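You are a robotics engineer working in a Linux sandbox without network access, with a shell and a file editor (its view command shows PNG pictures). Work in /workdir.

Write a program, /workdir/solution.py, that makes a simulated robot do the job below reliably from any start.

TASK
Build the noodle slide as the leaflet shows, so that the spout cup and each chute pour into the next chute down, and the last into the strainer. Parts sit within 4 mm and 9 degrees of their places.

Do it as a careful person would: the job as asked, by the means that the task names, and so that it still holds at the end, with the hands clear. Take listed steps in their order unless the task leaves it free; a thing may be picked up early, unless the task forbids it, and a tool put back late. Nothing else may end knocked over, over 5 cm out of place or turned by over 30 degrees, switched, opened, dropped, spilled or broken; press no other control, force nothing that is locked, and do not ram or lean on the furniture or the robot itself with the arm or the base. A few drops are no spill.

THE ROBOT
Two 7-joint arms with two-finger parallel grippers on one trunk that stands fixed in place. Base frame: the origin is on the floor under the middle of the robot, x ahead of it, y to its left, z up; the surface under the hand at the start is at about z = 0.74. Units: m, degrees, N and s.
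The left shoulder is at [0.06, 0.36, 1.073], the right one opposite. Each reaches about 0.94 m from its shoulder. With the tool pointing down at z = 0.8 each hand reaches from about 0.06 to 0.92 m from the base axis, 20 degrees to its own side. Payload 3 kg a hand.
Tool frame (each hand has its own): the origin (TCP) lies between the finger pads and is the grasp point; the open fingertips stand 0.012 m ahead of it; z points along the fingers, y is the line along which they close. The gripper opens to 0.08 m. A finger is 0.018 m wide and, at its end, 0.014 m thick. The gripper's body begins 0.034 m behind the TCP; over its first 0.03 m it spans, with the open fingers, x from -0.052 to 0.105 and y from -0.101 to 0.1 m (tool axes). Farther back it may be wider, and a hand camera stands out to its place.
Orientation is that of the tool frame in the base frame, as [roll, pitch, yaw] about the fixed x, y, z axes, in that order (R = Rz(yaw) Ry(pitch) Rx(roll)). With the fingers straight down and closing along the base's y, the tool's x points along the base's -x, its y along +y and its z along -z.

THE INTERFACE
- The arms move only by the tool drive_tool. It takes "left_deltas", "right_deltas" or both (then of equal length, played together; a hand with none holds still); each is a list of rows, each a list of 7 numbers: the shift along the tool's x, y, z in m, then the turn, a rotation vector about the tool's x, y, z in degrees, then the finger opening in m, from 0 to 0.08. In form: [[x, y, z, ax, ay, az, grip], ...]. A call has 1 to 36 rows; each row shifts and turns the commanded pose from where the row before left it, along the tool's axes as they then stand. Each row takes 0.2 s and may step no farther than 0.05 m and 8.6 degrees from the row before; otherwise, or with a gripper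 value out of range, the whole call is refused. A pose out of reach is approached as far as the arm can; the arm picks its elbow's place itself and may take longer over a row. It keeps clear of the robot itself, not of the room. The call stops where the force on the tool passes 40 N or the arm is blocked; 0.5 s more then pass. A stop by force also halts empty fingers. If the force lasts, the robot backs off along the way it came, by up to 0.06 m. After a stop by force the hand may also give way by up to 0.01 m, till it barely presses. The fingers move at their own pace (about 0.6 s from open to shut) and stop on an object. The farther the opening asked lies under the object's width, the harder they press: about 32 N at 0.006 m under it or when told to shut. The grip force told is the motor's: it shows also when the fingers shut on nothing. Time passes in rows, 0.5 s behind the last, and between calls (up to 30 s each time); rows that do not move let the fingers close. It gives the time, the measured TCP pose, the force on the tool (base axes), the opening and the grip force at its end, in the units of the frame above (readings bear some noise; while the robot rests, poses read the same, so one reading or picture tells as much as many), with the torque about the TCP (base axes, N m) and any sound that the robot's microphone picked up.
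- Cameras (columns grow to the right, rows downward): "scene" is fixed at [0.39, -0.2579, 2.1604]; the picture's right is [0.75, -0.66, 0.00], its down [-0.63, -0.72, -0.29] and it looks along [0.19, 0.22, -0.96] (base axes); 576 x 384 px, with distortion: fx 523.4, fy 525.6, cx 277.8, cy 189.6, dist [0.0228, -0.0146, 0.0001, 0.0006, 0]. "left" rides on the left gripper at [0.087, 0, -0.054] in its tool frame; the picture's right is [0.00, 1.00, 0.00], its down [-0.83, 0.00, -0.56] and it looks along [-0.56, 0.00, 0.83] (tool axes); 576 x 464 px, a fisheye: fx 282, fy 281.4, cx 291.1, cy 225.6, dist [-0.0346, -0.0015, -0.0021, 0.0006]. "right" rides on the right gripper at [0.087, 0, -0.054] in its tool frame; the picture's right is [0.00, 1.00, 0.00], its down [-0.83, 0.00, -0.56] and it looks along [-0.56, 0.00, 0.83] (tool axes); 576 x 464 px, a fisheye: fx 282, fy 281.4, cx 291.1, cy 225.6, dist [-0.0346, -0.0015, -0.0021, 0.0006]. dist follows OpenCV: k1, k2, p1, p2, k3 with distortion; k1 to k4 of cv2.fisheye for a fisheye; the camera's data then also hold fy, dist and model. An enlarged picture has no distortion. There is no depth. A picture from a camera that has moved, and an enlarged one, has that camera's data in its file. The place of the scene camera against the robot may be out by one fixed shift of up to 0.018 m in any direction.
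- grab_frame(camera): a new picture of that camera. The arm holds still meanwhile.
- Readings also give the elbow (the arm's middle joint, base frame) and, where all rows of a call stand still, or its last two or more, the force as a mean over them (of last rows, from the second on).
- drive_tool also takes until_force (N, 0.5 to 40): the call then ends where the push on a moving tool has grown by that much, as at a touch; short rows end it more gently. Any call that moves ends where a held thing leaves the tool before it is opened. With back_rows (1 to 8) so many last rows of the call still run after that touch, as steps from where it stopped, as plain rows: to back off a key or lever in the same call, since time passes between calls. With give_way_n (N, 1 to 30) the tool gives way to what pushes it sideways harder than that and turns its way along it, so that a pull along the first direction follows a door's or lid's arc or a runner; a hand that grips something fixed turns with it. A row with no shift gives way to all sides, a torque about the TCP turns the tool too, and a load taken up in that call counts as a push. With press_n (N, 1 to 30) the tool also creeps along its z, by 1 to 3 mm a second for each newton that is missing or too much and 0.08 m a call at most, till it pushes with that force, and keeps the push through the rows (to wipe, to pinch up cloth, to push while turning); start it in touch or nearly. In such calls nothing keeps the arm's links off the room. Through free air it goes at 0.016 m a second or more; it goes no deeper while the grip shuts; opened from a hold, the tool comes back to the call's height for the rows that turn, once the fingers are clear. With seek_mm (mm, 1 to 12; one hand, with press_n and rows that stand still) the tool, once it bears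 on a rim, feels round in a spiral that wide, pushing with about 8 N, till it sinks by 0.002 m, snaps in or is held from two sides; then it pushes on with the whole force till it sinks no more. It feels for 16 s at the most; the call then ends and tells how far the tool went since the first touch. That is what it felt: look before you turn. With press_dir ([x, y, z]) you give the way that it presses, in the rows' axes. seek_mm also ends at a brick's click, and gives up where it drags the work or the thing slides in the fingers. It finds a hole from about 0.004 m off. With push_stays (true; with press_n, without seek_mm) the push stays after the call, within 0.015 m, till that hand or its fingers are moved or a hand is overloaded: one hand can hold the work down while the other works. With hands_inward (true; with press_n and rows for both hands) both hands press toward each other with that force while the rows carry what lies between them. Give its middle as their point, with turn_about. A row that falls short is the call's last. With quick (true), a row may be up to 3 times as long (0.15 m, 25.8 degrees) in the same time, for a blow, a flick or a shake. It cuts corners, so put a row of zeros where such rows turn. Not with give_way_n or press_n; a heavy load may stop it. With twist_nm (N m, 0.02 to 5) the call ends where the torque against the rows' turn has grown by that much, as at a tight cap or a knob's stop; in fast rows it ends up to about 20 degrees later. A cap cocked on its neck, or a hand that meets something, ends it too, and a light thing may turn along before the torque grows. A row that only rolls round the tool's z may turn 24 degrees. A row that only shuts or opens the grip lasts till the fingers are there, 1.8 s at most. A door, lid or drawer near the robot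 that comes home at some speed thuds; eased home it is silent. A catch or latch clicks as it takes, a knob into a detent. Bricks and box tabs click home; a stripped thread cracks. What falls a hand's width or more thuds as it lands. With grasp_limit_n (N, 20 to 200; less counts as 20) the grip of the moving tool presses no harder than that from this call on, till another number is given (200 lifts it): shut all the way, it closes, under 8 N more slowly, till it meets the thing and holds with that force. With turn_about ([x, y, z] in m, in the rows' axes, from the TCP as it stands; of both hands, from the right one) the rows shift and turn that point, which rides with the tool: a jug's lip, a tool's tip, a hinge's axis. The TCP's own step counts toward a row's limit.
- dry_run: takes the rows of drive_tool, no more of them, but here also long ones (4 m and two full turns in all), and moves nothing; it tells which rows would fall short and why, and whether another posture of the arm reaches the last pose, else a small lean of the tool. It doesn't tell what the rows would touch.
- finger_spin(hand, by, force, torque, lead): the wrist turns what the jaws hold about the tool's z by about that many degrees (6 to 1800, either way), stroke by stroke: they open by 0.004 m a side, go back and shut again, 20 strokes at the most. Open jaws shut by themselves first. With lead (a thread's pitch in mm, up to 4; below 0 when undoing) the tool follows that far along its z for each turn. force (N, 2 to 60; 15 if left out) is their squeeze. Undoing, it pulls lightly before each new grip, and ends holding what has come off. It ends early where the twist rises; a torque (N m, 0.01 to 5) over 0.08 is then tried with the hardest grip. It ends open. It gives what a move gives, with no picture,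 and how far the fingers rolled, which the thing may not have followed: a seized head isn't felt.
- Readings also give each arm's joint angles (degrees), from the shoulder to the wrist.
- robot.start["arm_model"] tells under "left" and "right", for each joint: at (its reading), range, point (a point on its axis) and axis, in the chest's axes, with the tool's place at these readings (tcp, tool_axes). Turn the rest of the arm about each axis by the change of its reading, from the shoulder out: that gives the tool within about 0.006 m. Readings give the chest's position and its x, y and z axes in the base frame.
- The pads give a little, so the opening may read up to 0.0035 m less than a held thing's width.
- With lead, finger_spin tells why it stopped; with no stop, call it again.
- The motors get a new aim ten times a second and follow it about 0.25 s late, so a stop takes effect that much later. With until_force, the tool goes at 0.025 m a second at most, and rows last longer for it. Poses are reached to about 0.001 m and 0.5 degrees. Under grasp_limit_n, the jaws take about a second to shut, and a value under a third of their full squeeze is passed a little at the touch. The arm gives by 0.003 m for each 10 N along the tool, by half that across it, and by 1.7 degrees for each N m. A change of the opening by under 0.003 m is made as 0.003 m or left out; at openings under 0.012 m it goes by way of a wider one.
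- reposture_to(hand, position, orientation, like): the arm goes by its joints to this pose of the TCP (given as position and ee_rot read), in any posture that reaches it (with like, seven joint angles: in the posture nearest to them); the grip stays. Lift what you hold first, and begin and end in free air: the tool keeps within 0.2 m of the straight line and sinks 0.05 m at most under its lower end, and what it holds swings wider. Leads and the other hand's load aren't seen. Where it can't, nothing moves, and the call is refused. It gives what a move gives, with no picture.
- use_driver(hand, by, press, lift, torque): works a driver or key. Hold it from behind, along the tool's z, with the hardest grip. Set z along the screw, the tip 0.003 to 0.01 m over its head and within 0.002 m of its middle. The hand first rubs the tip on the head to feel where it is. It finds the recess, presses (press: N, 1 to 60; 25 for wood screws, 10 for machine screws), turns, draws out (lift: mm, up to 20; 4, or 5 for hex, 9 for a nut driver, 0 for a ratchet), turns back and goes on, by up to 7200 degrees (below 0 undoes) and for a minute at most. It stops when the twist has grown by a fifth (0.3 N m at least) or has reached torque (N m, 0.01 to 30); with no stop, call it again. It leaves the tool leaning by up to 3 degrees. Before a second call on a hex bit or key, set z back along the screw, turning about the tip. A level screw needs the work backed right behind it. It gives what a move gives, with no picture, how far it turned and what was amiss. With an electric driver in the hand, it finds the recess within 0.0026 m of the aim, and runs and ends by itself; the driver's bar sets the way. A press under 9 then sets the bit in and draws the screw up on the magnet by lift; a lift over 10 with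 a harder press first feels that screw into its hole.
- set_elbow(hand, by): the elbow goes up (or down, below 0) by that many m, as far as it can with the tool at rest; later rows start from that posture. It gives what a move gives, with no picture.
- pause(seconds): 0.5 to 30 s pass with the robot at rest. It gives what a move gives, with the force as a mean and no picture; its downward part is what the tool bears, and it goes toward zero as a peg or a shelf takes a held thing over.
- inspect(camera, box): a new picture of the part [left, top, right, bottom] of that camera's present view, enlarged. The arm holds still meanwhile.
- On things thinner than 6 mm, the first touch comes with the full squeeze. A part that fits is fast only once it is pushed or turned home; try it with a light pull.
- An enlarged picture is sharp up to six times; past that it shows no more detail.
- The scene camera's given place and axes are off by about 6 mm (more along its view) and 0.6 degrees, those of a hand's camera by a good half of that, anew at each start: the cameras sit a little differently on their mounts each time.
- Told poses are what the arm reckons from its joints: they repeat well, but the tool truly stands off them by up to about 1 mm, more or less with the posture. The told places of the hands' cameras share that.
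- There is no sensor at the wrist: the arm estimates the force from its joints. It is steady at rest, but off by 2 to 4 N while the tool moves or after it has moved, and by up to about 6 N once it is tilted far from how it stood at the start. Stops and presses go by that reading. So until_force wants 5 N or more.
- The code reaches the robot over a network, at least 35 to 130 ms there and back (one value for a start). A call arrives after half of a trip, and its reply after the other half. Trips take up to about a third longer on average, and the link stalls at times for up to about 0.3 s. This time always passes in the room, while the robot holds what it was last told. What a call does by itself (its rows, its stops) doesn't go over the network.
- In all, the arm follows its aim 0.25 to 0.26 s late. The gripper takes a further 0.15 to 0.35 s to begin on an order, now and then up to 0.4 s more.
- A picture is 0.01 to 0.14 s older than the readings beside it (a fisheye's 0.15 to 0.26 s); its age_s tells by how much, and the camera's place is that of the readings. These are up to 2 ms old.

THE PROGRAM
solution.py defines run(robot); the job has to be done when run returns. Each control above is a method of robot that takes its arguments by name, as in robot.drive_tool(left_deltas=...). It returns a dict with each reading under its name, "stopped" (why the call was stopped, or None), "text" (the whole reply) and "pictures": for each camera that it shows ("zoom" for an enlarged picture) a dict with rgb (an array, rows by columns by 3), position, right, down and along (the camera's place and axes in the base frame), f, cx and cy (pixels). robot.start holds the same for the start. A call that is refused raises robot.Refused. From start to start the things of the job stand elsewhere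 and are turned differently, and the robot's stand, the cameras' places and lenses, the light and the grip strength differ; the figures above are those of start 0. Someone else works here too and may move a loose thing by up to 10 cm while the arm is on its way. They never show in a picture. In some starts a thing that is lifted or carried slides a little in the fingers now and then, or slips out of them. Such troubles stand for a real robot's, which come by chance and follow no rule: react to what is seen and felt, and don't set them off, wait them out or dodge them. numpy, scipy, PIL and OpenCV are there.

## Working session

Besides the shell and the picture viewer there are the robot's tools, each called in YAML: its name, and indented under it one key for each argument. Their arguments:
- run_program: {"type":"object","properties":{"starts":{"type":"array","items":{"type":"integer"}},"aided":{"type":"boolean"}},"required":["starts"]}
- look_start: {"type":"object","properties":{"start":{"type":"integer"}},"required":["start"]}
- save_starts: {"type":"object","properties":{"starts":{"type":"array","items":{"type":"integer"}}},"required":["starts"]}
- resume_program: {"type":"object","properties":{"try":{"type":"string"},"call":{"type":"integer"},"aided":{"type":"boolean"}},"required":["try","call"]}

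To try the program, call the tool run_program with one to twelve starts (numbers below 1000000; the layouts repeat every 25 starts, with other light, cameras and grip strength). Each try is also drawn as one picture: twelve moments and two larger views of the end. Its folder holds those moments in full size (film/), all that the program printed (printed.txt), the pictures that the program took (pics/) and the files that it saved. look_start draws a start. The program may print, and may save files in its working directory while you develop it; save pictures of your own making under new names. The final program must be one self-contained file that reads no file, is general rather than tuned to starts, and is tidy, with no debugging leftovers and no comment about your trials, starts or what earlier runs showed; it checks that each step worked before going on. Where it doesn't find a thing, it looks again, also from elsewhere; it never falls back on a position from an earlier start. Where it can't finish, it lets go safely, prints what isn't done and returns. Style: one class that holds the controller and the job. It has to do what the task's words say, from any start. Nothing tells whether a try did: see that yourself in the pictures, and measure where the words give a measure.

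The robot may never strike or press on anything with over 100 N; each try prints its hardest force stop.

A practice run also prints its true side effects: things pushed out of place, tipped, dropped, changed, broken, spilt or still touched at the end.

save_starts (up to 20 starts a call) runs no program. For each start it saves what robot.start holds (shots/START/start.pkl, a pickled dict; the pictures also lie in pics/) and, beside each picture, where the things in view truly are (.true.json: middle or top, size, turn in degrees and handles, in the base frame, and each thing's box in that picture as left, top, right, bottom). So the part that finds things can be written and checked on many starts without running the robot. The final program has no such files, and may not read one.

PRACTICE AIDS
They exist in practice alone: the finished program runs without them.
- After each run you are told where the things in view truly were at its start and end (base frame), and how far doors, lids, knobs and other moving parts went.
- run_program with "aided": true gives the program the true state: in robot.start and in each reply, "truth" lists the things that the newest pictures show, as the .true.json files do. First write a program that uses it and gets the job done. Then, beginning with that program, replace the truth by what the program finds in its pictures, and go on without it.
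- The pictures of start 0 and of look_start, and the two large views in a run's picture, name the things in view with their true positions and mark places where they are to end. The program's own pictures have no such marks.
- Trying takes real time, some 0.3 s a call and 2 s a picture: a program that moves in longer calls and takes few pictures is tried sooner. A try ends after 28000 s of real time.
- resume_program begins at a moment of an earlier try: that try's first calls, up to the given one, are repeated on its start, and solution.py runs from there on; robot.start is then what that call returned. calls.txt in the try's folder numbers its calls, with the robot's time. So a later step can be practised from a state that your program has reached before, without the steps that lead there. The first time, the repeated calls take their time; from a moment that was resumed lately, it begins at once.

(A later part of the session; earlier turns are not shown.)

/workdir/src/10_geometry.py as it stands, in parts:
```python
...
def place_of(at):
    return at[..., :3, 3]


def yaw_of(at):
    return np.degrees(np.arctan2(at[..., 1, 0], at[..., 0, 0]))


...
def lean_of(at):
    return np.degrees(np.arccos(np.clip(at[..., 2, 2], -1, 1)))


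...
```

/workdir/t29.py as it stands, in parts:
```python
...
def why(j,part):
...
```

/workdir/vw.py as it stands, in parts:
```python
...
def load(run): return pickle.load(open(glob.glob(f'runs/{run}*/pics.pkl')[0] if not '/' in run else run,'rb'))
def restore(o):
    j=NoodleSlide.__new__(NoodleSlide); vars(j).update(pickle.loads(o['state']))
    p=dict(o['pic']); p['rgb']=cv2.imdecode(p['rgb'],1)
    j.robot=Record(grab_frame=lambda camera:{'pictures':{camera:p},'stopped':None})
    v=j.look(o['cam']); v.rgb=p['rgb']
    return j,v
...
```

```bash
cd /workdir && sed -n 1,360p src/50_job.py
```

```text
# ---------------------------------------------------------------- the job

DETOUR_EFFORT = 5.0
LIKE_ENOUGH = 0.2
ELBOW_ROOM = 0.17
# A wall twists out of a weak pinch; to turn the basin, the fingers stand askew across it like a fork.
FORK_ANGLE, WALL_OPENING = 45, 22 * MM
# A hand waits far enough out that its elbow stays ahead of its shoulder, and can't swing out against the wall.
PARKING, BEYOND_TRAY = (0.68, 0.37, 1.12), 0.15
# Poses of the left hand as (x, y, z, yaw, tilt); the right hand's are their mirror images.
LOOKOUTS = ((0.62, 0.36, 1.02, -50, 5), (0.56, 0.2, 1.04, 0, 0), (0.6, 0.02, 1.0, 55, 10))
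TABLE_SPOTS = [(0.72, 0.0), (0.72, -0.33), (0.72, 0.33)]


class NoodleSlide:
    """The controller and the job. Whatever doesn't work raises RuntimeError, and is taken up anew.

    Each thing has a pose, which is None while it is missing, and once it is built in, a seat on the basin.
    """

    def __init__(self, robot):
        start = robot.start
        self.robot, self.reading = robot, start
        self.shoulder = {hand: np.add(start["chest position"], start["arm_model"][hand]["point"][0]) for hand in HANDS}
        self.mount = {hand: inverse(self.tool(hand)) @ camera_of(start["pictures"][hand]) for hand in HANDS}
        self.opening = dict.fromkeys(HANDS, WIDE_OPEN)
        self.white = {}
        largest_first = sorted((name for name, _ in STEPS), key=lambda name: -model(name).size)
        self.things = [Record(name=name, pose=None, seat=None, last_seen=None, alarms=0, shifts=0)
                       for name in ["basin", "blue tray", "cream tray", "leaflet", *largest_first]]
        self.basin, self.leaflet = self.things[0], self.things[3]
        self.trays, self.parts = self.things[1:3], self.things[4:]
        self.held = None
        self.slide_in_doubt = False
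        self.setbacks, self.chance = 0, np.random.default_rng(0)

    # ------------------------------------------------------------ what stands where

    def known(self, things, but=()):
        return [thing for thing in things if thing.pose is not None and not any(thing is other for other in but)]

    def solids(self, but=()):
        """The solids of all things that are known and in no hand."""
        things = self.known(self.things, [*but, self.held and self.held.part])
        return [body for thing in things for body in placed(KINDS[thing.name].solids, thing.pose)]

    def obstacles(self, hand, but=()):
        """All that a hand has to keep clear of, while the other one is parked."""
        wall = max([NEAREST_WALL] + [tray.pose[1, 3] + WALL_BEYOND_TRAY for tray in self.known(self.trays)])
        parked = self.parking(OTHER[hand])
        bodies = TABLE + placed(WALL, pose((0, wall, 0))) + placed(PARKED_ARM, pose(place_of(parked)))
        if self.held and self.held.hand != hand:
            bodies += placed(KINDS[self.held.part.name].solids, parked @ inverse(self.held.grip.tool))
        return self.solids(but) + bodies

    def parking(self, hand):
        x, y, z = PARKING
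        y = max([y] + [SIDE[hand] * tray.pose[1, 3] + BEYOND_TRAY for tray in self.known(self.trays)])
        return pointing((x, SIDE[hand] * y, z))

    def built(self):
        """The parts that are built in, highest first."""
        return sorted((part for part in self.parts if part.seat is not None), key=lambda part: -part.seat[2, 3])

    def top_of_tower(self, seat):
        """The highest part that is built over the same peg or ring as the seat, if there is one."""
        return next((part for part in self.built() if np.allclose(part.seat[:2, 3], seat[:2, 3])), None)

    def open_steps(self):
        return [(name, seat) for name, seat in STEPS
                if not any(np.allclose(place_of(part.seat), place_of(seat)) for part in self.built())]

    def note_basin(self, at):
        """Notes where the basin stands, and with it all that is built on it."""
        self.basin.pose = upright((*place_of(at)[:2], TABLE_HEIGHT), yaw_of(at))
        for part in self.built():
            part.pose = self.basin.pose @ part.seat

    @staticmethod
    def note_missing(thing):
        thing.last_seen, thing.pose, thing.seat = thing.pose, None, None

    @staticmethod
    def is_over(vessel, spots):
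        return (abs(apply(inverse(vessel.pose), spots))[:, :2] < KINDS[vessel.name].solids[0].high[:2]).all(1)

    def floor_under(self, spots):
        """The height at which a part would stand on each spot."""
        heights = np.full(len(spots), TABLE_HEIGHT)
        for thing in self.known([self.basin, *self.trays]):
            heights[self.is_over(thing, spots)] += KINDS[thing.name].solids[0].outline[-1, 1]
        return heights

    # ------------------------------------------------------------ moving

    def tool(self, hand):
        at = pose(self.reading[hand + "_position"])
        at[:3, :3] = Rotation.from_euler("xyz", self.reading[hand + "_ee_rot"], degrees=True).as_matrix()
        return at

    def gap(self, hand):
        return self.reading[hand + "_gripper_width"]

    def command(self, control, **arguments):
        """Gives the robot one order, and follows the held part by the readings."""
        try:
            self.reading = control(**arguments)
        except self.robot.Refused as refusal:
            raise RuntimeError(f"the robot refused: {refusal}") from refusal
        if self.held:
            hand, part, grip = self.held.hand, self.held.part, self.held.grip
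            part.pose = self.tool(hand) @ inverse(grip.tool)
            if self.gap(hand) < grip.width - 6 * MM or "left the tool" in (self.reading["stopped"] or ""):
                self.note_missing(part)
                self.let_go(hand, grip.opening)
                raise RuntimeError(f"the {part.name} slipped out of the fingers")

    def drive(self, hand, poses=(), opening=None, rest=0, **options):
        """Sets the fingers, leads the tool through the poses and lets it rest. Tells why it stopped, if it did."""
        track = [self.tool(hand)]
        if opening is not None:
            self.opening[hand] = float(min(opening, WIDE_OPEN))
            track.append(track[0])
        for index, at in enumerate(poses):
            track += [*track[-1:] * (index > 0), *glide(self.shoulder[hand], track[-1], at)]
        track = np.array(track + track[-1:] * rest)
        rows = np.column_stack([step_between(track[:-1], track[1:]), np.full(len(track) - 1, self.opening[hand])])
        for first in range(0, len(rows), 36):
            self.command(self.robot.drive_tool, **{hand + "_deltas": rows[first:first + 36].tolist()}, **options)
            if self.reading["stopped"]:
                break
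        return self.reading["stopped"]

    def move(self, hand, *poses, opening=None, rest=2):
        """Drives through free air and makes sure that the tool gets there."""
        for _ in range(2):
            stopped = self.drive(hand, poses, opening, rest)
            if stopped:
                self.rise(hand)
                raise RuntimeError(f"the {hand} hand was stopped: {stopped}")
            poses, opening = poses[-1:], None
            miss = step_between(self.tool(hand), poses[0])
            if length(miss[:3]) < 5 * MM and length(miss[3:]) < 2:
                return
        raise RuntimeError(f"the {hand} hand fell short")

    def rise(self, hand):
        """Frees a hand that may be hemmed in."""
        if self.tool(hand)[2, 3] < PARKING[2]:
            self.drive(hand, [raised(self.tool(hand), HOVER)], until_force=8)

    def raise_elbow(self, hand):
        """Keeps the forearm where the planning takes it to be."""
        if length(self.reading[hand + "_elbow"] - posture(self.shoulder[hand], self.tool(hand)).elbow) > 0.045:
            self.command(self.robot.set_elbow, hand=hand, by=0.1)

    def way_to(self, hand, goal):
        """Corners of a free way for the tool, if there is one; at need it leads by the parking place."""
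        holding = self.held and self.held.hand == hand
        balls = laden(self.held.part.name, self.held.grip) if holding else hand_balls(self.opening[hand])
        way, parking = partial(route, self.shoulder[hand], balls=balls, bodies=self.obstacles(hand)), self.parking(hand)
        direct = way(self.tool(hand), goal)
        legs = [direct] if direct else [way(self.tool(hand), parking), way(parking, goal)]
        return all(legs) and sum(legs, [])

    def go(self, hand, goal):
        corners = self.way_to(hand, goal)
        if not corners:
            self.rise(hand)
            raise RuntimeError(f"the {hand} hand has no free way")
        self.move(hand, *corners)

    def park(self, hand):
        if not is_near(self.tool(hand), self.parking(hand)):
            self.go(hand, self.parking(hand))

    def come_forward(self):
        """Takes the hands from where they start, above all things but maybe close to a wall, straight to parking."""
        for hand in HANDS:
            self.move(hand, self.parking(hand))
            self.raise_elbow(hand)

    # ------------------------------------------------------------ finding

    def look(self, hand):
        """A view from the hand's camera, less the hand itself."""
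        picture, tool = self.robot.grab_frame(camera=hand)["pictures"][hand], self.tool(hand)
        rgb, lens, slopes = picture["rgb"], lens_of(picture), gradients(picture["rgb"])
        view = Record(hand=hand, tool=tool, camera=tool @ self.mount[hand], lens=lens, spread={}, gradients=slopes,
                      colours=colour_maps(rgb, self.white.setdefault(hand, white_of(rgb))), edges=edge_maps(*slopes),
                      free=lens_circle(lens, rgb.shape[:2]))
        return without(view, moved(hand_balls(self.gap(hand)), tool))

    def past_load(self, view):
        """The view less what the held part covers."""
        return without(view, moved(outline_balls(self.held.part.name), self.held.part.pose)) if self.held else view

    def whims(self, *shape):
        """Extra efforts by chance, so that what has failed is next tried in another way."""
        return self.chance.uniform(0, min(self.setbacks, 4), shape)

    def look_about(self, spot, count, hands=HANDS):
        """Views of a spot from above and from different sides."""
        tools = pointing((0, 0, 0), np.arange(0, 360, 15)[:, None], np.array([-25, -10, 5, 20])).reshape(-1, 4, 4)
        cameras = tools @ CAMERA
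        sights = cameras[:, :3, 2]
        tools[:, :3, 3] = spot + sights * ((0.22 + cameras[:, 2, 3]) / sights[:, 2])[:, None] - place_of(cameras)
        efforts = np.array([strain(posture(self.shoulder[hand], tools).joints) for hand in hands])
        solids = self.solids()
        efforts += [hidden(spot[None] + 0.03 * UP, eye, solids)[0] * 5 for eye in place_of(tools @ CAMERA)]
        efforts += 4 * ramp(tools[:, 0, 3], 0.6, 0.5) + self.whims(*efforts.shape)
        efforts += [[6 * bool(self.held and self.held.hand == hand)] for hand in hands]
        views = []
        while len(views) < count and np.isfinite(efforts).any():
            side, index = np.unravel_index(np.argmin(efforts), efforts.shape)
            hand, efforts[side, index] = hands[side], np.inf
            self.park(OTHER[hand])
            corners = self.way_to(hand, tools[index])
            if corners:
                self.move(hand, *corners)
                views.append(self.past_load(self.look(hand)))
                efforts += 4 * ramp(dot(sights, sights[index]), 0.75, 1.0) + 0.5
                efforts[side] -= 0.5
        return views

    def find(self, thing, views):
        """Searches the views for a missing thing; one that has got lost may have fallen over. Tells if it is found."""
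        name, lost = thing.name, thing.last_seen is not None and thing is not self.basin
        step = float(np.clip(model(name).size / 20, 5 * MM, 20 * MM))
        spots = np.stack(np.meshgrid(np.arange(0.48, 1.15, step), np.arange(-0.8, 0.8, step), TABLE_HEIGHT), -1)
        spots = spots.reshape(-1, 3)
        if KINDS[name].holds:
            spots[:, 2] = self.floor_under(spots)
        carried = self.built() if thing is self.basin else []
        unexplained = views
        for other in self.known(self.parts + [self.leaflet] * lost, [*carried, self.held and self.held.part]):
            spots = spots[length(spots - place_of(other.pose)) > 0.02]
            unexplained = [without(view, moved(outline_balls(other.name), other.pose)) for view in unexplained]
        others, rests = self.solids(carried), [pose(), *(at_rest(name, fall) for fall in KINDS[name].falls if lost)]
        fits = [examine(name, at, views, others) for rest in rests for at in search(name, rest, spots, step, unexplained)]
        if lost and self.basin.pose is not None and self.is_over(self.basin, place_of(thing.last_seen))[0]:
            fits.append(best_fit(name, thing.last_seen, views[:3], others, SEATED_PLAYS))
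        best = max(fits, key=lambda fit: fit.likeness * (0.9 if has_fallen(fit.pose) else 1), default=None)
        if best and best.likeness > LIKE_ENOUGH:
            thing.pose = best.pose
        return thing.pose is not None

    def look_for(self, thing):
        """Looks for a thing round where it was last seen, and then all over the table."""
        views, spots = [], [] if thing.last_seen is None else [place_of(thing.last_seen)[:2]]
        for spot in spots + TABLE_SPOTS:
            views += self.look_about(np.array([*spot, TABLE_HEIGHT + 0.02]), 2)
            if self.find(thing, views):
                return
        raise RuntimeError(f"the {thing.name} isn't to be seen")

    def calibrate(self, views):
        """Finds how the cameras sit on their mounts: each must see its own open pads, and all the same basin."""
        def unpacked(values):
            *mounts, basin = nudged(given, values.reshape(3, 6) * [MM, MM, MM, 1, 1, 1])
            return dict(zip(HANDS, mounts)), basin

        def misfits(values):
            mounts, basin = unpacked(values)
            steps = [step_between(basin if name == "basin" else view.tool, view.tool @ mounts[view.hand] @ at)
                     for (name, view), at in zip(sightings, seen)]
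            return np.concatenate([*map(np.dot, weights, steps),
                                   values / ([5, 5, 5, 0.5, 0.5, 0.5] * 2 + [50, 50, 0.5, 0.02, 0.02, 50])])

        given = np.array([*self.mount.values(), self.basin.pose])
        sightings = [("open pads", view) for view in views]
        sightings += [("basin", view) for view in views if in_sight(view, model("basin").points, given[2]).mean() > 0.6]
        for play in ((8, 8, 6, 0.7, 0.7, 2), (3, 3, 3, 0.7, 0.7, 0.7), (3, 3, 3, 0.7, 0.7, 0.7)):
            seen, weights = [], []
            for name, view in sightings:
                expected, scatter = (self.basin.pose, 0.6 * MM) if name == "basin" else (view.tool, 0.2 * MM)
                found = measure(name, expected, [view if name == "basin" else unmasked(view)], [], play, expected)
                seen.append(inverse(view.camera) @ found.pose)
                weights.append(inverse(np.linalg.cholesky(found.doubt / 4 + np.diag([scatter] * 3 + [0.04] * 3) ** 2)))
            self.mount, basin = unpacked(least_squares(misfits, np.zeros(18), loss="soft_l1").x)
            self.note_basin(basin)
            for view in views:
                view.camera = view.tool @ self.mount[view.hand]

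    def survey(self):
        """Looks over the table with both cameras, and finds what they show."""
        views = []
        for hand in HANDS:
            self.park(OTHER[hand])
            for x, y, z, yaw, tilt in LOOKOUTS:
                self.go(hand, pointing((x, SIDE[hand] * y, z), SIDE[hand] * yaw, tilt))
                views.append(self.look(hand))
            if self.basin.pose is None and not self.find(self.basin, views):
                self.look_for(self.basin)
            views += self.look_about(place_of(self.basin.pose) + 0.02 * UP, 1, (hand,))
        self.note_basin(self.basin.pose)
        self.calibrate(views)
        for thing in self.things[1:]:
            self.find(thing, views)

    # ------------------------------------------------------------ checking

    def raise_alarm(self, part):
        """Has a part looked for that a view doesn't show; views that keep missing it are taken for poor ones."""
        part.alarms += 1
        if part.alarms < 4:
            if part.seat is None:
                self.note_missing(part)
            else:
                self.slide_in_doubt = True
            raise RuntimeError(f"the {part.name} isn't where it was")

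    def watch(self, view):
        """Makes sure that no part near the hand has left its place."""
        for part in self.known(self.parts, [self.held and self.held.part]):
            if is_gone(part.name, part.pose, view, self.solids([part])):
                self.raise_alarm(part)

    def measure_basin(self, views):
        """The basin's pose as the views show it, if they show enough of it."""
        found = best_fit("basin", self.basin.pose, views, self.solids([self.basin]), BASIN_PLAYS)
        return found.pose if found.likeness > LIKE_ENOUGH else self.basin.pose

    def check_loose(self, part, view):
        """Measures a loose part anew."""
        found = examine(part.name, part.pose, [view], self.solids([part]))
        if found.likeness < LIKE_ENOUGH / 2:
            self.raise_alarm(part)
        else:
            part.pose = found.pose if has_fallen(part.pose) else raised(found.pose, part.pose[2, 3] - found.pose[2, 3])

    def check_held(self, view):
        """Measures how the held part sits in the fingers."""
        part = self.held.part
        found = best_fit(part.name, part.pose, [view], self.solids(), HELD_PLAYS, view.tool)
        part.pose, self.held.grip.tool = found.pose, inverse(found.pose) @ view.tool

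    def measure_seated(self, part, views, plays=SEATED_PLAYS):
        """A built part as the views show it: whether it shows at all, and whether it may be taken to sit right."""
        middle = upright(middle_of(part.name, part.pose))
        found = best_fit(part.name, part.pose, views, self.solids([part]), plays)
        miss = abs(step_between(middle, found.pose @ inverse(part.pose) @ middle))
        in_place = length(miss[:2]) < 5 * MM and miss[2] < 3.5 * MM and lean_of(found.pose) < 6.5
        in_line = miss[5] < 8 or not KINDS[part.name].period
        shown = found.likeness > 0.75 * LIKE_ENOUGH
        return Record(pose=found.pose, shown=shown, sits_right=in_place and in_line if shown else found.share < 0.5)

    def check_seated(self, part, view):
        """Makes sure that a built part sits in its place."""
        if not self.measure_seated(part, [view]).sits_right:
            self.raise_alarm(part)

    def check_slide(self):
        """Looks the slide over from several sides: the top of each tower tells whether it stands right."""
        views = self.look_about(place_of(self.basin.pose) + 0.08 * UP, 3)
        if not views:
            raise RuntimeError("no hand gets to look at the slide")
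        tops = [part for part in self.built() if part is self.top_of_tower(part.seat)]
```

```bash
cd /workdir && sed -n 361,710p src/50_job.py
```

```text
        fits = [measure(thing.name, thing.pose, views, self.solids([thing]), BASIN_PLAYS[1])
                for thing in (self.basin, *tops)]
        if np.median([fit.likeness for fit in fits]) < 0.75 * LIKE_ENOUGH:
            self.note_missing(self.basin)
            if not self.find(self.basin, views):
                self.look_for(self.basin)
        self.note_basin(self.basin.pose)
        self.note_basin(self.measure_basin(views))
        for part in tops:
            found = self.measure_seated(part, views)
            if not found.sits_right:
                found = self.measure_seated(part, self.look_about(place_of(part.pose), 2) or views)
            if not found.sits_right:
                part.last_seen, part.pose, part.seat = part.pose, found.pose if found.shown else None, None
                raise RuntimeError(f"the {part.name} doesn't sit in its place")
        self.slide_in_doubt = False

    def catch_up(self):
        """Finds all that the job needs and that is missing."""
        for thing in (self.basin, *self.trays, *self.parts):
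            if thing.pose is None:
                self.look_for(thing)
        if self.slide_in_doubt:
            self.check_slide()

    # ------------------------------------------------------------ planning

    def efforts(self, places, grips, hands, twists=(0,)):
        """How hard it is for each hand to set a part down at each place by each grip, and to turn it there."""
        tools, which = np.unique([grip.tool for grip in grips], axis=0, return_inverse=True)
        stops = np.array([upright(HOVER * UP), *upright(yaw=np.unique(np.linspace(min(twists), max(twists), 3)))])
        tools = places[:, None] @ stops[:, None, None] @ tools
        strains = np.array([strain(posture(self.shoulder[hand], tools).joints).max(0) for hand in hands])
        return strains[..., which.ravel()] + [grip.cost / 2 for grip in grips]

    def ways(self, part, start, ends, twists, surcharge=0.0):
        """Ways to bring a part from the start (None: from the hand that holds it) to one of the ends, easiest first."""
        def fits(place, turns):
            key = (hand, grip.opening, turns, np.round(place @ grip.tool + 1e-9, 4).tobytes())
            if key not in tested:
                tools = [*raised(place, np.linspace(0, HOVER, 5)), *place @ upright(yaw=turns)] @ grip.tool
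                tested[key] = is_free(self.shoulder[hand], tools, hand_balls(grip.opening), MM, obstacles[hand])
            return tested[key]

        obstacles, tested, routes_left = {hand: self.obstacles(hand, [part]) for hand in HANDS}, {}, 8
        hands, grips = ((self.held.hand,), [self.held.grip]) if start is None else (HANDS, grips_at(part.name, start))
        efforts = self.efforts(ends, grips, hands, twists) + surcharge + self.whims(len(hands), 1, len(grips))
        if start is not None:
            efforts += self.efforts(start[None], grips, hands)
        for index in np.argsort(efforts, axis=None)[:np.isfinite(efforts).sum()]:
            side, which_end, which_grip = np.unravel_index(index, efforts.shape)
            hand, end, grip = hands[side], ends[which_end], grips[which_grip]
            if routes_left and (start is None or fits(start, (0,))) and fits(end, twists):
                lifted = self.tool(hand) if start is None else raised(start @ grip.tool, HOVER)
                goal, routes_left = raised(end @ grip.tool, HOVER), routes_left - 1
                way = partial(route, self.shoulder[hand], bodies=obstacles[hand])
                corners = way(lifted, goal, laden(part.name, grip))
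                if corners and (start is None or way(self.parking(hand), lifted, hand_balls(grip.opening))):
                    yield Record(part=part, hand=hand, grip=grip, end=end, corners=corners, effort=efforts.flat[index])

    def spare_places(self, part):
        """Poses on the trays in which the part would stand clear of all others."""
        balls, places = outline_balls(part.name)[::7] + [0, 0, 0, 0.02], []
        chance, others = np.random.default_rng(0), self.solids([part, *self.trays])
        for tray in self.trays:
            spots = chance.uniform(-1, 1, (1500, 3)) * (KINDS[tray.name].solids[0].high - 0.04) * [1, 1, 0]
            tried = raised(tray.pose, TRAY_FLOOR) @ upright(spots, chance.uniform(0, 360, len(spots)))
            places += islice((at for at in tried if not touches(moved(balls, at), others)), 90)
        return np.reshape(places, (-1, 4, 4))

    def plan(self, parts, seat):
        """The easiest way to bring one of the parts to the seat, or to a spare place from which there is a way on."""
        name = parts[0].name
        twists, goals, grips = KINDS[name].twists, fitting_turns(name, self.basin.pose @ seat), grips_of(name)
        starts = [(part, None if self.held else part.pose) for part in parts]
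        ways = [way for part, start in starts if not has_fallen(part.pose)
                for way in islice(self.ways(part, start, goals, twists), 1)]
        direct = min(ways, key=lambda way: way.effort, default=None)
        if direct and (self.held or direct.part.shifts or direct.effort < DETOUR_EFFORT):
            return Record(**vars(direct), final=True)
        last_leg = self.efforts(goals, grips, HANDS, twists).min(1, keepdims=True)
        for part, start in starts:
            places = self.spare_places(part)
            onward = (self.efforts(places, grips, HANDS) + last_leg).min((0, 2))[:, None] + DETOUR_EFFORT
            for way in self.ways(part, start, places, (0,), onward):
                if direct and direct.effort < way.effort:
                    break
                if any(self.ways(part, way.end, goals, twists)):
                    return Record(**vars(way), final=False)
        return direct and Record(**vars(direct), final=True)

    def plan_clearing(self, part, loose):
        """A way to take a close neighbour away from a part that no hand gets at."""
        def distance(other, at):
            return length((middle_of(other.name, at) - middle_of(part.name, part.pose))[:2])

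        for other in sorted(loose, key=lambda other: distance(other, other.pose)):
            if other is not part and distance(other, other.pose) < ELBOW_ROOM:
                places = [at for at in self.spare_places(other) if distance(other, at) > ELBOW_ROOM]
                for way in self.ways(other, other.pose, np.reshape(places, (-1, 4, 4)), (0,)):
                    return way
        raise RuntimeError(f"there is no way to bring the {part.name} to its seat")

    def building_effort(self, basin):
        """Roughly how hard the hands would find it to reach all seats, with the basin at this pose."""
        total = 0
        for name, seat in STEPS:
            goals = fitting_turns(name, basin @ seat)[:4 if KINDS[name].period else 1]
            efforts = self.efforts(goals, grips_of(name), HANDS, KINDS[name].twists).min((1, 2))
            on_the_left = np.mean([part.pose[1, 3] for part in self.parts if part.name == name]) > 0
            total += min(*efforts + DETOUR_EFFORT * np.array([on_the_left, not on_the_left]), 30)
        return total

    def basin_slides(self):
        """Free slides to the table's near edge as (path, turn), the most useful first: a pull, then maybe a swing."""
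        def near_edge(name, at):
            return apply(at, model(name).points)[:, 0].min()

        def slide(start, aside, turn):
            pull = max(near_edge("basin", start @ upright(yaw=turn)) - table_edge, 0)
            shares = np.linspace(0, 1, 9)[1:]
            return pose(np.outer(shares, (-pull, aside, 0))) @ start @ upright(yaw=shares * turn)

        table_edge = min(near_edge(tray.name, tray.pose) for tray in self.trays) - TRAY_FROM_EDGE
        rim, slides = outline_balls("basin")[::9] + [0, 0, 0, 6 * MM], []
        for aside in np.arange(-4, 5) * 0.02:
            pull = slide(self.basin.pose, aside, 0)
            if touches(moved(rim, pull), self.solids([self.basin, self.leaflet])):
                continue
            slides.append((self.building_effort(pull[-1]) + 4 * abs(aside), pull[-1:], 0))
            for turn in (-90, -60, -30, 30, 60, 90):
                swing = slide(pull[-1], 0, turn)
                if not touches(moved(rim, swing), self.solids([self.basin])):
                    effort = self.building_effort(swing[-1]) + 4 * abs(aside) + 1 + abs(turn) / 90
                    slides.append((effort, np.vstack([pull[-1:], swing]), turn))
        staying = self.building_effort(self.basin.pose) - 0.5
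        return [(path, turn) for effort, path, turn in sorted(slides, key=lambda each: each[0]) if effort < staying]

    # ------------------------------------------------------------ handling

    def hover(self, hand, tool, opening):
        """Brings the empty hand over a pose, and gives its view from there."""
        self.park(OTHER[hand])
        self.opening[hand] = min(opening, WIDE_OPEN)
        self.go(hand, above(tool))
        self.raise_elbow(hand)
        view = self.look(hand)
        self.watch(view)
        return view

    def grasp(self, hand, tool, width):
        """Lowers the hovering hand to a pose close under it, and shuts it on something of this width."""
        if not is_near(above(tool), self.tool(hand)):
            raise RuntimeError("the grip has to be planned anew")
        opening = self.opening[hand]
        if self.drive(hand, [above(tool, HOVER - 3 * MM), tool], until_force=7):
            self.move(hand, above(tool))
            raise RuntimeError(f"the {hand} hand met something on its way down")
        self.drive(hand, opening=0, rest=1)
        if abs(self.gap(hand) - width) > 4 * MM:
            self.let_go(hand, opening)
            raise RuntimeError(f"the {hand} hand didn't get its grip")

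    def let_go(self, hand, opening):
        self.held = None
        self.move(hand, above(self.tool(hand)), opening=opening)

    def slide_basin(self, hand, path, pinch, fork):
        """Pulls the basin to the path's first pose by a pinch, and swings it through the others by the fork."""
        self.slide_in_doubt = True
        self.check_loose(self.basin, self.hover(hand, self.basin.pose @ pinch, WALL_OPENING))
        self.grasp(hand, self.basin.pose @ pinch, BASIN_WALL * MM)
        if not self.drive(hand, path[:1] @ pinch, until_force=25) and len(path) > 1:
            self.drive(hand, path @ fork, WALL_OPENING, until_force=25)
        self.note_basin(path[-1])
        self.let_go(hand, self.gap(hand) + 12 * MM)
        self.check_slide()
        miss = step_between(self.basin.pose, path[-1])
        if length(miss[:3]) > 0.02 or abs(miss[5]) > 10:
            raise RuntimeError("the basin didn't slide along")

    def draw_basin_near(self):
        """Slides the basin by its near wall to where the hands reach all of it."""
        self.catch_up()
        square = upright(yaw=wrap(yaw_of(self.basin.pose), 90) - yaw_of(self.basin.pose))
        wall = np.array([BASIN_WALL / 2 - BASIN_HALF @ abs(square[:2, 0]), 0, 33]) * MM
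        for path, turn in self.basin_slides():
            pinches, forks = square @ pointing(wall, np.add.outer([0, np.sign(turn) * FORK_ANGLE], [-90, 90]))
            tools = np.vstack([[self.basin.pose @ pinches, path[0] @ pinches], path[:, None] @ forks])
            efforts = np.array([strain(posture(self.shoulder[hand], tools).joints).max(0) for hand in HANDS])
            side, which = np.unravel_index(np.argmin(efforts), efforts.shape)
            hand, obstacles = HANDS[side], self.obstacles(HANDS[side], [self.basin])
            if is_free(self.shoulder[hand], tools[:, which], hand_balls(WALL_OPENING), 3 * MM, obstacles):
                return self.slide_basin(hand, path, pinches[which], forks[which])

    def fetch(self):
        """Picks up the next step's part; but first, whatever is loose in the basin or stands in the way."""
        loose = sorted((part for part in self.parts if part.seat is None), key=lambda part: -part.pose[2, 3])
        astray = [part for part in loose if self.is_over(self.basin, place_of(part.pose))[0]][:1]
        name, seat = next(step for step in self.open_steps() if not astray or step[0] == astray[0].name)
        wanted = astray or [part for part in loose if part.name == name]
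        way = self.plan(wanted, seat) or self.plan_clearing(wanted[0], loose)
        part, hand, grip = way.part, way.hand, way.grip
        self.check_loose(part, self.hover(hand, part.pose @ grip.tool, grip.opening))
        self.grasp(hand, part.pose @ grip.tool, grip.width)
        askew = step_between(part.pose @ grip.tool, self.tool(hand)) * [1, 0, 1, 0, 1, 0]
        grip = Record(**{**vars(grip), "tool": nudged(grip.tool, askew)})
        self.held = Record(hand=hand, part=part, grip=grip, tries=0)
        self.move(hand, raised(self.tool(hand), HOVER), rest=0)

    def lower(self, goal, depth=12 * MM, twists=(0,)):
        """Lowers the held part to its goal, and twists it under a light push if need be. Tells at which twist it sank."""
        def height():
            return part.pose[2, 3] - goal[2, 3]

        hand, part, grip = self.held.hand, self.held.part, self.held.grip.tool
        if not is_near(raised(goal @ grip, HOVER), self.tool(hand)):
            raise RuntimeError("the way down has to be planned anew")
        down, sunk = (-UP @ (goal @ grip)[:3, :3]).tolist(), max(0.6 * depth, 3 * MM)
        self.move(hand, raised(goal, depth + 10 * MM) @ grip, rest=1)
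        self.drive(hand, [raised(goal, -3 * MM) @ grip], until_force=6)
        for before, twist in zip((0, *twists), twists):
            if twist != before:
                self.drive(hand, [part.pose @ upright(yaw=twist - before) @ grip], rest=1, press_n=7, press_dir=down)
            if abs(height()) > 1.8 * MM and height() < 0.7 * depth:
                self.drive(hand, rest=4, press_n=9, press_dir=down)
            if height() < sunk:
                break
        if -4.5 * MM < height() < sunk:
            return twist
        self.slide_in_doubt = True
        self.move(hand, raised(self.tool(hand), HOVER - height()))
        raise RuntimeError(f"the {part.name} didn't sink into its place")

    def carry(self, way):
        """Carries the held part to over the end of its way, and gives the view from there."""
        self.move(way.hand, *way.corners)
        self.raise_elbow(way.hand)
        view = self.look(way.hand)
        self.check_held(view)
        view = self.past_load(view)
        self.watch(view)
        return view

    def set_down(self, way):
        """Sets the held part down at a spare place."""
        self.carry(way)
        self.lower(way.end)
        self.let_go(way.hand, way.grip.opening)
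        way.part.pose, way.part.shifts = way.end, way.part.shifts + 1

    def put_aside(self):
        """Sets down on a tray what is held, if anything is."""
        if self.held:
            self.park(OTHER[self.held.hand])
            way = next(self.ways(self.held.part, None, self.spare_places(self.held.part), (0,)), None)
            if not way:
                self.rise(self.held.hand)
                raise RuntimeError(f"there is no room for the {self.held.part.name}")
            self.set_down(way)

    def aim(self, seat, view):
        """Where a seat is, by the basin and by the part that it lies on, which each try allows more play."""
        goal, support = self.measure_basin([view]) @ seat, self.top_of_tower(seat)
        if support:
            self.check_seated(support, view)
            found = self.measure_seated(support, [view], SEATED_PLAYS[:self.held.tries])
            if found.shown and found.sits_right:
                goal[:3, 3] = place_of(found.pose @ inverse(support.seat) @ seat)
        return goal

    def deliver(self, seat):
        """Puts the held part on its seat, or down where another grip can take it over."""
        hand, part, kind_of_part = self.held.hand, self.held.part, KINDS[self.held.part.name]
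        self.held.tries += 1
        self.park(OTHER[hand])
        way = self.plan([part], seat)
        if not way:
            return self.put_aside()
        if not way.final:
            return self.set_down(way)
        seat = inverse(self.basin.pose) @ way.end
        twist = self.lower(self.aim(seat, self.carry(way)), kind_of_part.depth, kind_of_part.twists)
        part.seat, self.setbacks = seat @ upright(yaw=twist), 0
        self.let_go(hand, way.grip.opening)
        self.note_basin(self.basin.pose)
        self.check_seated(part, self.look(hand))

    # ------------------------------------------------------------ the whole

    def build(self):
        """Takes the leaflet's open steps in their order, and looks the finished slide over."""
        for _ in range(5 * len(STEPS)):
            self.catch_up()
            if not self.open_steps():
                return self.check_slide()
            name, seat = self.open_steps()[0]
            if not self.held:
                self.fetch()
            elif self.held.part.name == name and self.held.tries < 3:
                self.deliver(seat)
            else:
                self.put_aside()
        raise RuntimeError("the work doesn't get on")

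    def withdraw(self):
        """Sets straight down what is still held, and takes both hands away."""
        if self.held:
            hand = self.held.hand
            self.drive(hand, [raised(self.tool(hand), TABLE_HEIGHT - self.held.part.pose[2, 3])], until_force=6)
            self.let_go(hand, WIDE_OPEN)
        for hand in HANDS:
            self.park(hand)

    def persist(self, action, tries):
        """Takes an action up anew until it has worked. Tells whether it has."""
        told = None
        for _ in range(tries):
            try:
                action()
                return True
            except RuntimeError as trouble:
                self.setbacks += 1
                if str(trouble) != told:
                    told = str(trouble)
                    print(f"Trouble: {told}.")
        return False

    def run(self):
        done = self.persist(self.come_forward, 3) and self.persist(self.survey, 3)
        if done:
            self.persist(self.draw_basin_near, 7)
            done = self.persist(self.build, 20)
        self.persist(self.put_aside, 2)
        self.persist(self.withdraw, 4)
        if done:
            print("The noodle slide is built.")
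        else:
            print("Not done:", ", ".join(name for name, _ in self.open_steps()) or "the last check")


def run(robot):
    NoodleSlide(robot).run()
```

```bash
cd /workdir && cat lg.sh; ls runs | tail -8; ls runs/037_start210; cat runs/037_start210/printed.txt; wc -l runs/037_start210/log.txt; grep -n "RAISES\|!!\|DROP" runs/037_start210/log.txt | cut -c1-220 | head -50; cat drop_tail.py
```

```text
#!/bin/bash
# lg.sh run from to
awk -v a=$2 -v b=$3 '$1>=a && $1<=b' runs/$1*/log.txt | grep -v "find (" | sed 's/ sd \[[^]]*\]//; s/found \[[^]]*\] \[[^]]*\]//; s/stop: None \[\]//; s/cpu.*//; s/^ *\([0-9]*\) *[0-9.]* *[0-9]* /\1/; s/  */ /g; s/\[ /[/g; s/ \]/]/g; s/RuntimeError//; s/until_force/uf/; s/measure/m/' | cut -c1-${4:-190}
031_start143
032_start106
032_start128
032_start143
037_start128
037_start210
037_start214
037_start227
calls.txt
film
film.png
log.txt
pics
pics.pkl
printed.txt
solution.py
Trouble: the spout cup slipped out of the fingers.
Trouble: the spout cup isn't to be seen.
Trouble: there is no way to bring the chute to its seat.
Not done: chute, tallest pillar, spout cup, lid
VERDICT ['chute 114mm -91/0', 'tallest pillar 529mm 3/0', 'spout cup 350mm -32/63']
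477 runs/037_start210/log.txt
86:  26   74.8   161    !!MOVED noodle basin [-79.  39.   0.] to [0.716, -0.093, 0.756] yaw 178.0 178.0 tilt 0 foot 0.74 [('right', [0.6796, -0.5627, 1.1207]), ('left', [0.5672, -0.0876, 0.7725])]
107:  40  106.5   220  ##DROPS {'spout cup': 45, 'dish': 65}
108:  41  108.7   226  ##DROP spout cup 45
109:  42  112.3   231  !!MOVED spout cup [-104.    2.  -57.] to [0.762, -0.435, 0.768] yaw 143.0 146.0 tilt 63 foot 0.716 [('right', [0.859, -0.4298, 0.8902]), ('left', [0.6809, 0.37, 1.1203])]
110:  42  112.3   231  !!MOVED spout cup lid [-6. -4.  0.] to [0.722, -0.467, 0.756] yaw 164.0 163.0 tilt 0 foot 0.744 [('right', [0.859, -0.4298, 0.8902]), ('left', [0.6809, 0.37, 1.1203])]
159:  63  173.9   331  look_for RAISES RuntimeError("the spout cup isn't to be seen")
210:  83  233.3   429  look_for RAISES RuntimeError("the spout cup isn't to be seen")
304: 147  353.9   622  ##NO DROP dish
412: 223  501.4   897   plan_clearing RAISES RuntimeError('there is no way to bring the chute to its seat')
413: 223  501.4   897  fetch RAISES RuntimeError('there is no way to bring the chute to its seat')
415: 223  501.4   899   plan_clearing RAISES RuntimeError('there is no way to bring the chute to its seat')
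416: 223  501.4   899  fetch RAISES RuntimeError('there is no way to bring the chute to its seat')
418: 223  501.4   901   plan_clearing RAISES RuntimeError('there is no way to bring the chute to its seat')
419: 223  501.4   901  fetch RAISES RuntimeError('there is no way to bring the chute to its seat')
421: 223  501.4   903   plan_clearing RAISES RuntimeError('there is no way to bring the chute to its seat')
422: 223  501.4   903  fetch RAISES RuntimeError('there is no way to bring the chute to its seat')
424: 223  501.4   905   plan_clearing RAISES RuntimeError('there is no way to bring the chute to its seat')
425: 223  501.4   905  fetch RAISES RuntimeError('there is no way to bring the chute to its seat')
427: 223  501.4   907   plan_clearing RAISES RuntimeError('there is no way to bring the chute to its seat')
428: 223  501.4   907  fetch RAISES RuntimeError('there is no way to bring the chute to its seat')
430: 223  501.4   908   plan_clearing RAISES RuntimeError('there is no way to bring the chute to its seat')
431: 223  501.4   908  fetch RAISES RuntimeError('there is no way to bring the chute to its seat')
433: 223  501.4   910   plan_clearing RAISES RuntimeError('there is no way to bring the chute to its seat')
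434: 223  501.4   910  fetch RAISES RuntimeError('there is no way to bring the chute to its seat')
436: 223  501.4   912   plan_clearing RAISES RuntimeError('there is no way to bring the chute to its seat')
437: 223  501.4   912  fetch RAISES RuntimeError('there is no way to bring the chute to its seat')
439: 223  501.4   914   plan_clearing RAISES RuntimeError('there is no way to bring the chute to its seat')
440: 223  501.4   914  fetch RAISES RuntimeError('there is no way to bring the chute to its seat')
442: 223  501.4   916   plan_clearing RAISES RuntimeError('there is no way to bring the chute to its seat')
443: 223  501.4   916  fetch RAISES RuntimeError('there is no way to bring the chute to its seat')
445: 223  501.4   918   plan_clearing RAISES RuntimeError('there is no way to bring the chute to its seat')
446: 223  501.4   918  fetch RAISES RuntimeError('there is no way to bring the chute to its seat')
448: 223  501.4   919   plan_clearing RAISES RuntimeError('there is no way to bring the chute to its seat')
449: 223  501.4   919  fetch RAISES RuntimeError('there is no way to bring the chute to its seat')
451: 223  501.4   921   plan_clearing RAISES RuntimeError('there is no way to bring the chute to its seat')
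452: 223  501.4   921  fetch RAISES RuntimeError('there is no way to bring the chute to its seat')
454: 223  501.4   923   plan_clearing RAISES RuntimeError('there is no way to bring the chute to its seat')
455: 223  501.4   923  fetch RAISES RuntimeError('there is no way to bring the chute to its seat')
457: 223  501.4   925   plan_clearing RAISES RuntimeError('there is no way to bring the chute to its seat')
458: 223  501.4   925  fetch RAISES RuntimeError('there is no way to bring the chute to its seat')
460: 223  501.4   927   plan_clearing RAISES RuntimeError('there is no way to bring the chute to its seat')
461: 223  501.4   927  fetch RAISES RuntimeError('there is no way to bring the chute to its seat')
_DROPS=[{'pump':52,'spout cup':50},{'strainer':62,'dish':62},{'spout cup':45,'dish':65},{'strainer':65,'pump':55}]
_fetch0=NoodleSlide.fetch
def _fetch1(self):
    _fetch0(self)
    if not hasattr(_D,'drops'): _D.drops=dict(_DROPS[int(abs(self.robot.start['left_position'][0])*1e4)%4]); _L('##DROPS',_D.drops)
    n=self.held.part.name; h=self.held.hand
    if n in _D.drops and self.setbacks==0:
        a=_D.drops.pop(n); tool=self.tool(h)
        goals=[raised(tool@pose(turn=(0,s*a,0)),0.0) for s in (1,-1)]
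        goals=[g for g in goals if is_free(self.shoulder[h],glide(self.shoulder[h],tool,g),laden(n,self.held.grip),3*MM,self.obstacles(h))]
        if not goals: _L('##NO DROP',n); return
        goal=min(goals,key=lambda g:abs(180-lean_of(g)))
        self.drive(h,[goal],rest=2)
        w=float(min(self.held.grip.width+0.015,0.08)); _L('##DROP',n,a)
        up=(0.04*UP@goal[:3,:3]).tolist()
        self.robot.r.drive_tool(**{h+'_deltas':[[0,0,0,0,0,0,w],[0,0,0,0,0,0,w],[0,0,0,0,0,0,w],[*up,0,0,0,w],[0,0,0,0,0,0,0.0]]})
        self.drive(h,rest=1)
NoodleSlide.fetch=_fetch1
```

```bash
cd /workdir && cat t5.py; cat t29.py; ./lg.sh 037_start210 205 224 | head -40
```

```text
from vw import *
import time as _t
src=open("dev_tail.py").read()
exec(src[src.index('_NAMES='):src.index('class _Rob')].replace("open('log.txt','w')","None"))
if __name__=='__main__':
  P=load(sys.argv[1])
  for i,o in enumerate(P):
    j,v=restore(o); _D.truth=o['truth']
    if not j.held or o['cam']!=j.held.hand: continue
    h=j.held; tool=j.tool(h.hand); n=h.part.name
    nominal=min(grips_of(n),key=lambda g:length(step_between(g.tool,h.grip.tool)*[300,300,300,1,1,1])).tool
    exp=tool@inverse(nominal)
    m=measure(n,exp,[v],[],(1.2,1.5,1.5,0.3,1.5,0.7),tool)
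    b=measure('basin',j.basin.pose,[v],j.bodies([j.basin])+placed(KINDS[n].solids,m.pose),(3,3,1,.15,.15,1))
    print(i,n,'like %.2f'%m.likeness,'step',step_between(tool,m.pose@nominal)*[1e3,1e3,1e3,1,1,1],'sd',np.sqrt(np.diag(m.doubt))*[1e3,1e3,1e3,1,1,1],'\n     prior',_err(n,exp),'| meas',_err(n,m.pose),'| basin',_err('basin',b.pose))
from t5 import *
from collections import Counter
def why(j,part):
    G=grips_at(part.name,part.pose); C=Counter()
    for hand in HANDS:
      e=j.efforts(part.pose[None],G,(hand,))[0,0]
      for g,x in zip(G,e):
        if not np.isfinite(x): continue
        T=raised(part.pose,np.linspace(0,HOVER,5))@g.tool; B=moved(hand_balls(g.opening)+[0,0,0,MM],T)
        hit=tuple(th.name for th in j.things if th is not part and th.pose is not None and touches(B,placed(KINDS[th.name].solids,th.pose)))
        if not hit: hit=('free' if is_free(j.shoulder[hand],T,hand_balls(g.opening),MM,j.obstacles(hand,[part])) else 'other',hand,round((180-lean_of(g.tool))*np.sign(-g.tool[2,0])))
        C[hit]+=1
    print(C)
if __name__=='__main__':
  for r in ('22','105','13'):
    P=load('026_start'+r); j,v=restore(P[-1]); j.setbacks=0; part=[p for p in j.parts if p.name=='short pillar'][0]
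    if j.held: j.held.part.pose=None; j.held=None
    print(place_of(part.pose)*1000,part.pose[:3,2],place_of(j.trays[1].pose)*1000); why(j,part)
206 fetch w 44.9 err [-0.7 -0.4 -1.8] yaw -0.5 lean 0.3/0 
206 plan chute left final=True effort 0.3 tilt 20 open 64/46 along -1 
208 PIC 57 left
208 fit1 chute like 0.23 share 0.75 step [-0.4 0.3 1.4 -0. 0.5 0.4] err [-0.3 -1.6 0.2] yaw -0.0 lean 0.4/0
208 fit1 basin like 0.32 share 0.23 step [0.5 -0.5 -0.3 0. 0. 0.] err [-0.7 0.3 -0.3] yaw -0.4 lean 0.0/0
208 fit1 short pillar like 0.08 share 0.04 step [0.1 -2.4 -0.3 -0.6 -0. 0.] err [-0.4 1.4 -0.3] yaw 0.6 lean 0.6/0
208 fit1 short pillar like 0.08 share 0.04 step [0.1 -2.4 -0.3 -0.6 -0. 0.] err [-0.4 1.4 -0.3] yaw 0.6 lean 0.6/0
210 drive left 1 {'uf': 6} [625.8 -98.1 878.2] F [-0.8 0.8 4.6] w 0.0449 N 36.9 
210 lower twist 0 gap -0.2 err [-1. -1.4 -0.3] yaw 0.6 lean 0.0/0 
212 PIC 58 left
212 fit1 chute like 0.32 share 1.00 step [0.3 0.9 0. 1.1 -0.3 -0.7] err [-0.9 -0.7 0.] yaw -0.1 lean 1.1/0
212 deliver ==== open 5 
212 plan tall pillar left final=True effort 0.4 tilt -30 open 30/12 along 0 
214 PIC 59 left
214 fit1 tall pillar like 0.43 share 1.00 step [0.4 -0.2 0. -0. -0. -0.1] err [0.1 -0.5 0.2] yaw -0.8 lean 0.0/0
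214 exam tall pillar like 0.44 share 1.00 step [0.4 -0.1 -0. -0. -0. 1.3] err [0.2 -0.4 0.2] yaw 0.6 lean 0.0/0
215 drive left 3 {'uf': 7} [676.7 328.1 894.6] F [-0.7 1.9 1.5] w 0.0299 N 0.1 
217 fetch w 11.2 err [0.2 -0.9 0.2] yaw 0.6 lean 0.1/0 
217 plan tall pillar left final=True effort 0.2 tilt -30 open 30/12 along 0 
219 PIC 60 left
219 fit1 tall pillar like 0.58 share 0.35 step [0.1 0.8 0. 0.3 -0.1 0.2] err [0.2 -0.2 0.] yaw 0.9 lean 0.4/0
219 fit1 basin like 0.38 share 0.36 step [0.4 0.7 -0. -0. 0. 0.2] err [-0.7 -0.9 -0.] yaw -0.2 lean 0.0/0
221 drive left 1 {'uf': 6} [707.7 -159.6 902.6] F [0.6 -0.3 1.1] w 0.0112 N 37.1 stop: force [] 
221 lower twist 0 gap 0.5 err [-0.1 -0.7 -0.] yaw 0.8 lean 0.0/0 
223 PIC 61 left
223 fit1 tall pillar like 0.46 share 1.00 step [1.1 0.7 0.1 0. -0.2 0.2] err [-0.8 -0.6 0.1] yaw 0.7 lean 0.2/0
223 deliver ==== open 4 
223 plan None 
223 plan_clearing RAISES ('there is no way to bring the chute to its seat')
223 fetch RAISES ('there is no way to bring the chute to its seat')
223 plan None 
223 plan_clearing RAISES ('there is no way to bring the chute to its seat')
223 fetch RAISES ('there is no way to bring the chute to its seat')
223 plan None 
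223 plan_clearing RAISES ('there is no way to bring the chute to its seat')
223 fetch RAISES ('there is no way to bring the chute to its seat')
223 plan None 
223 plan_clearing RAISES ('there is no way to bring the chute to its seat')
223 fetch RAISES ('there is no way to bring the chute to its seat')
223 plan None 
```

View /workdir/runs/037_start210/film.png

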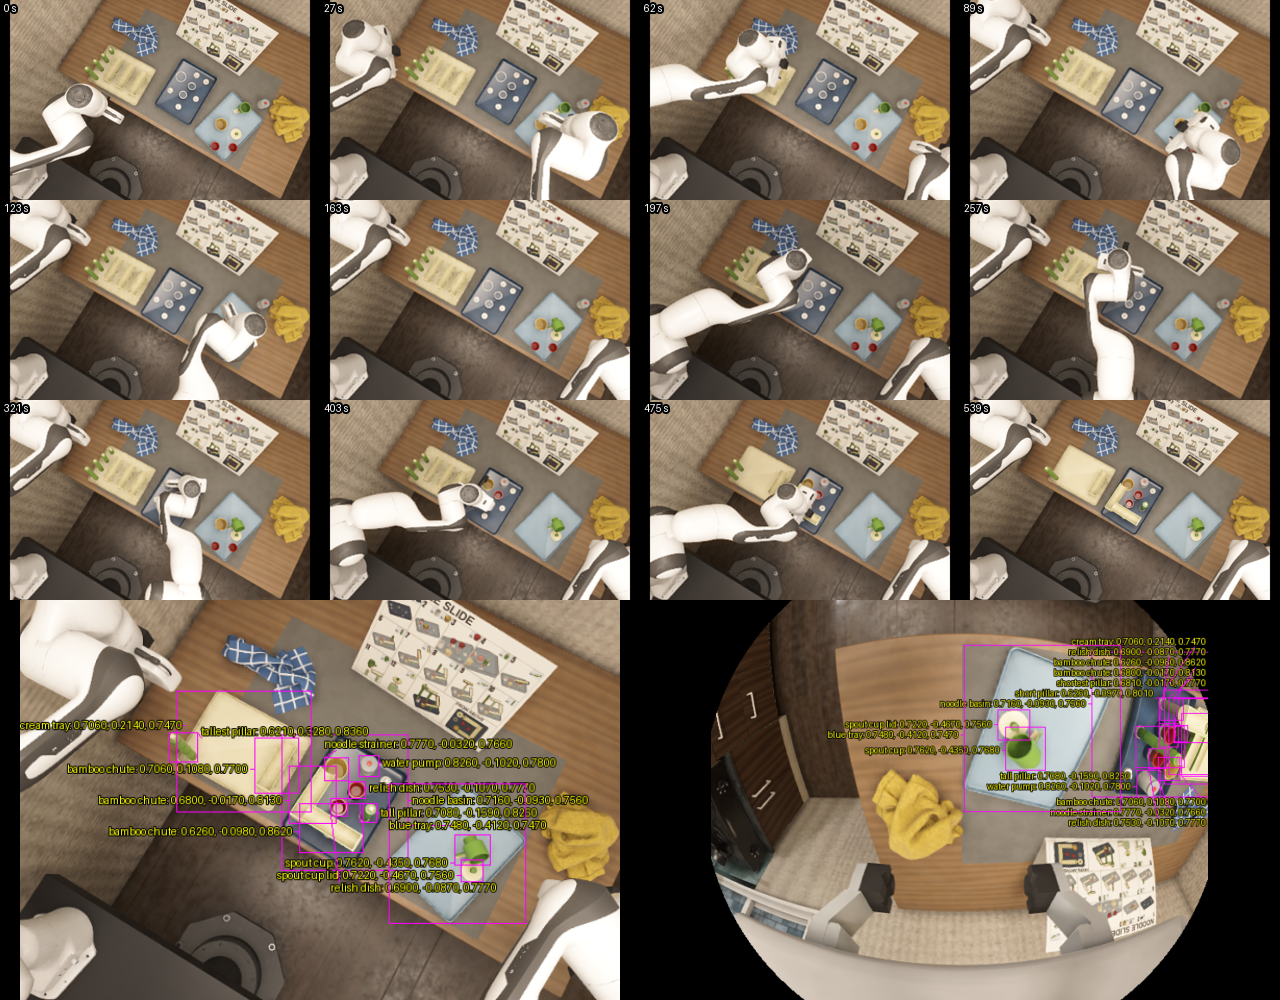

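```bash
cd /workdir && cat > t34.py <<'E'
from t29 import *
P=load('037_start210'); j,v=restore(P[-1]); j.setbacks=0
for p in j.things: print(p.name,None if p.pose is None else (np.round(place_of(p.pose)*1000),round(yaw_of(p.pose)),round(lean_of(p.pose))),p.seat is not None)
part=[p for p in j.parts if p.name=='chute' and p.seat is None][0]
why(j,part)
E
python3 t34.py; grep "find\|look_for" runs/037_start210/log.txt | cut -c1-200 | sed -n 15,60p
```

```text
basin (array([716., -93., 740.]), 178, 0) False
blue tray (array([ 748., -412.,  740.]), -16, 0) False
cream tray (array([706., 213., 740.]), 1, 0) False
leaflet (array([1093., -140.,  738.]), -6, 0) False
tallest pillar (array([621., 327., 744.]), 2, 0) False
chute (array([707., 107., 743.]), 1, 0) False
chute (array([626., -97., 836.]), 88, 0) True
chute (array([681., -17., 787.]), -2, 0) True
tall pillar (array([ 708., -159.,  752.]), 178, 0) True
spout cup (array([ 792., -423.,  759.]), 144, 64) False
short pillar (array([626., -97., 752.]), 178, 0) True
strainer (array([776., -32., 746.]), -62, 0) True
pump (array([ 826., -102.,  752.]), 103, 0) True
lid (array([ 728., -464.,  743.]), -2, 0) False
dish (array([ 753., -107.,  764.]), 178, 0) True
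dish (array([690., -88., 764.]), -92, 0) True
shortest pillar (array([681., -17., 752.]), 178, 0) True
Counter({('chute',): 242})
  19   38.7   112   find ('dish', ([0.657, -0.476, 0.744], 'err [ 0.1 -0.4 -0.3] yaw 0.0 lean 0.0/0')) cpu 0.5
  19   38.7   112   find ('dish', ([0.618, -0.396, 0.743], 'err [ 0.5 -0.8 -0.8] yaw 0.0 lean 0.0/0')) cpu 0.4
  19   38.7   113   find ('shortest pillar', ([0.789, 0.329, 0.744], 'err [-0.1 -1.1  0. ] yaw 5.3 lean 0.0/0')) cpu 0.6
  48  128.7   258   find ('spout cup', False) cpu 1.9
  53  141.8   281   find ('spout cup', False) cpu 2.6
  58  156.7   303   find ('spout cup', False) cpu 3.1
  63  173.9   331   find ('spout cup', False) cpu 3.6
  63  173.9   331  look_for RAISES RuntimeError("the spout cup isn't to be seen")
  68  187.6   353   find ('spout cup', False) cpu 1.5
  73  202.0   380   find ('spout cup', False) cpu 2.6
  78  217.4   406   find ('spout cup', False) cpu 2.9
  83  233.3   429   find ('spout cup', False) cpu 3.2
  83  233.3   429  look_for RAISES RuntimeError("the spout cup isn't to be seen")
  88  246.5   446   find ('spout cup', False) cpu 1.4
  92  257.4   461   find ('spout cup', ([0.792, -0.423, 0.759], 'err [-1.4  0.4 42.7] yaw -1.7 lean 63.7/63')) cpu 2.2
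  92  257.4   461  look_for spout cup cpu 4.0
```

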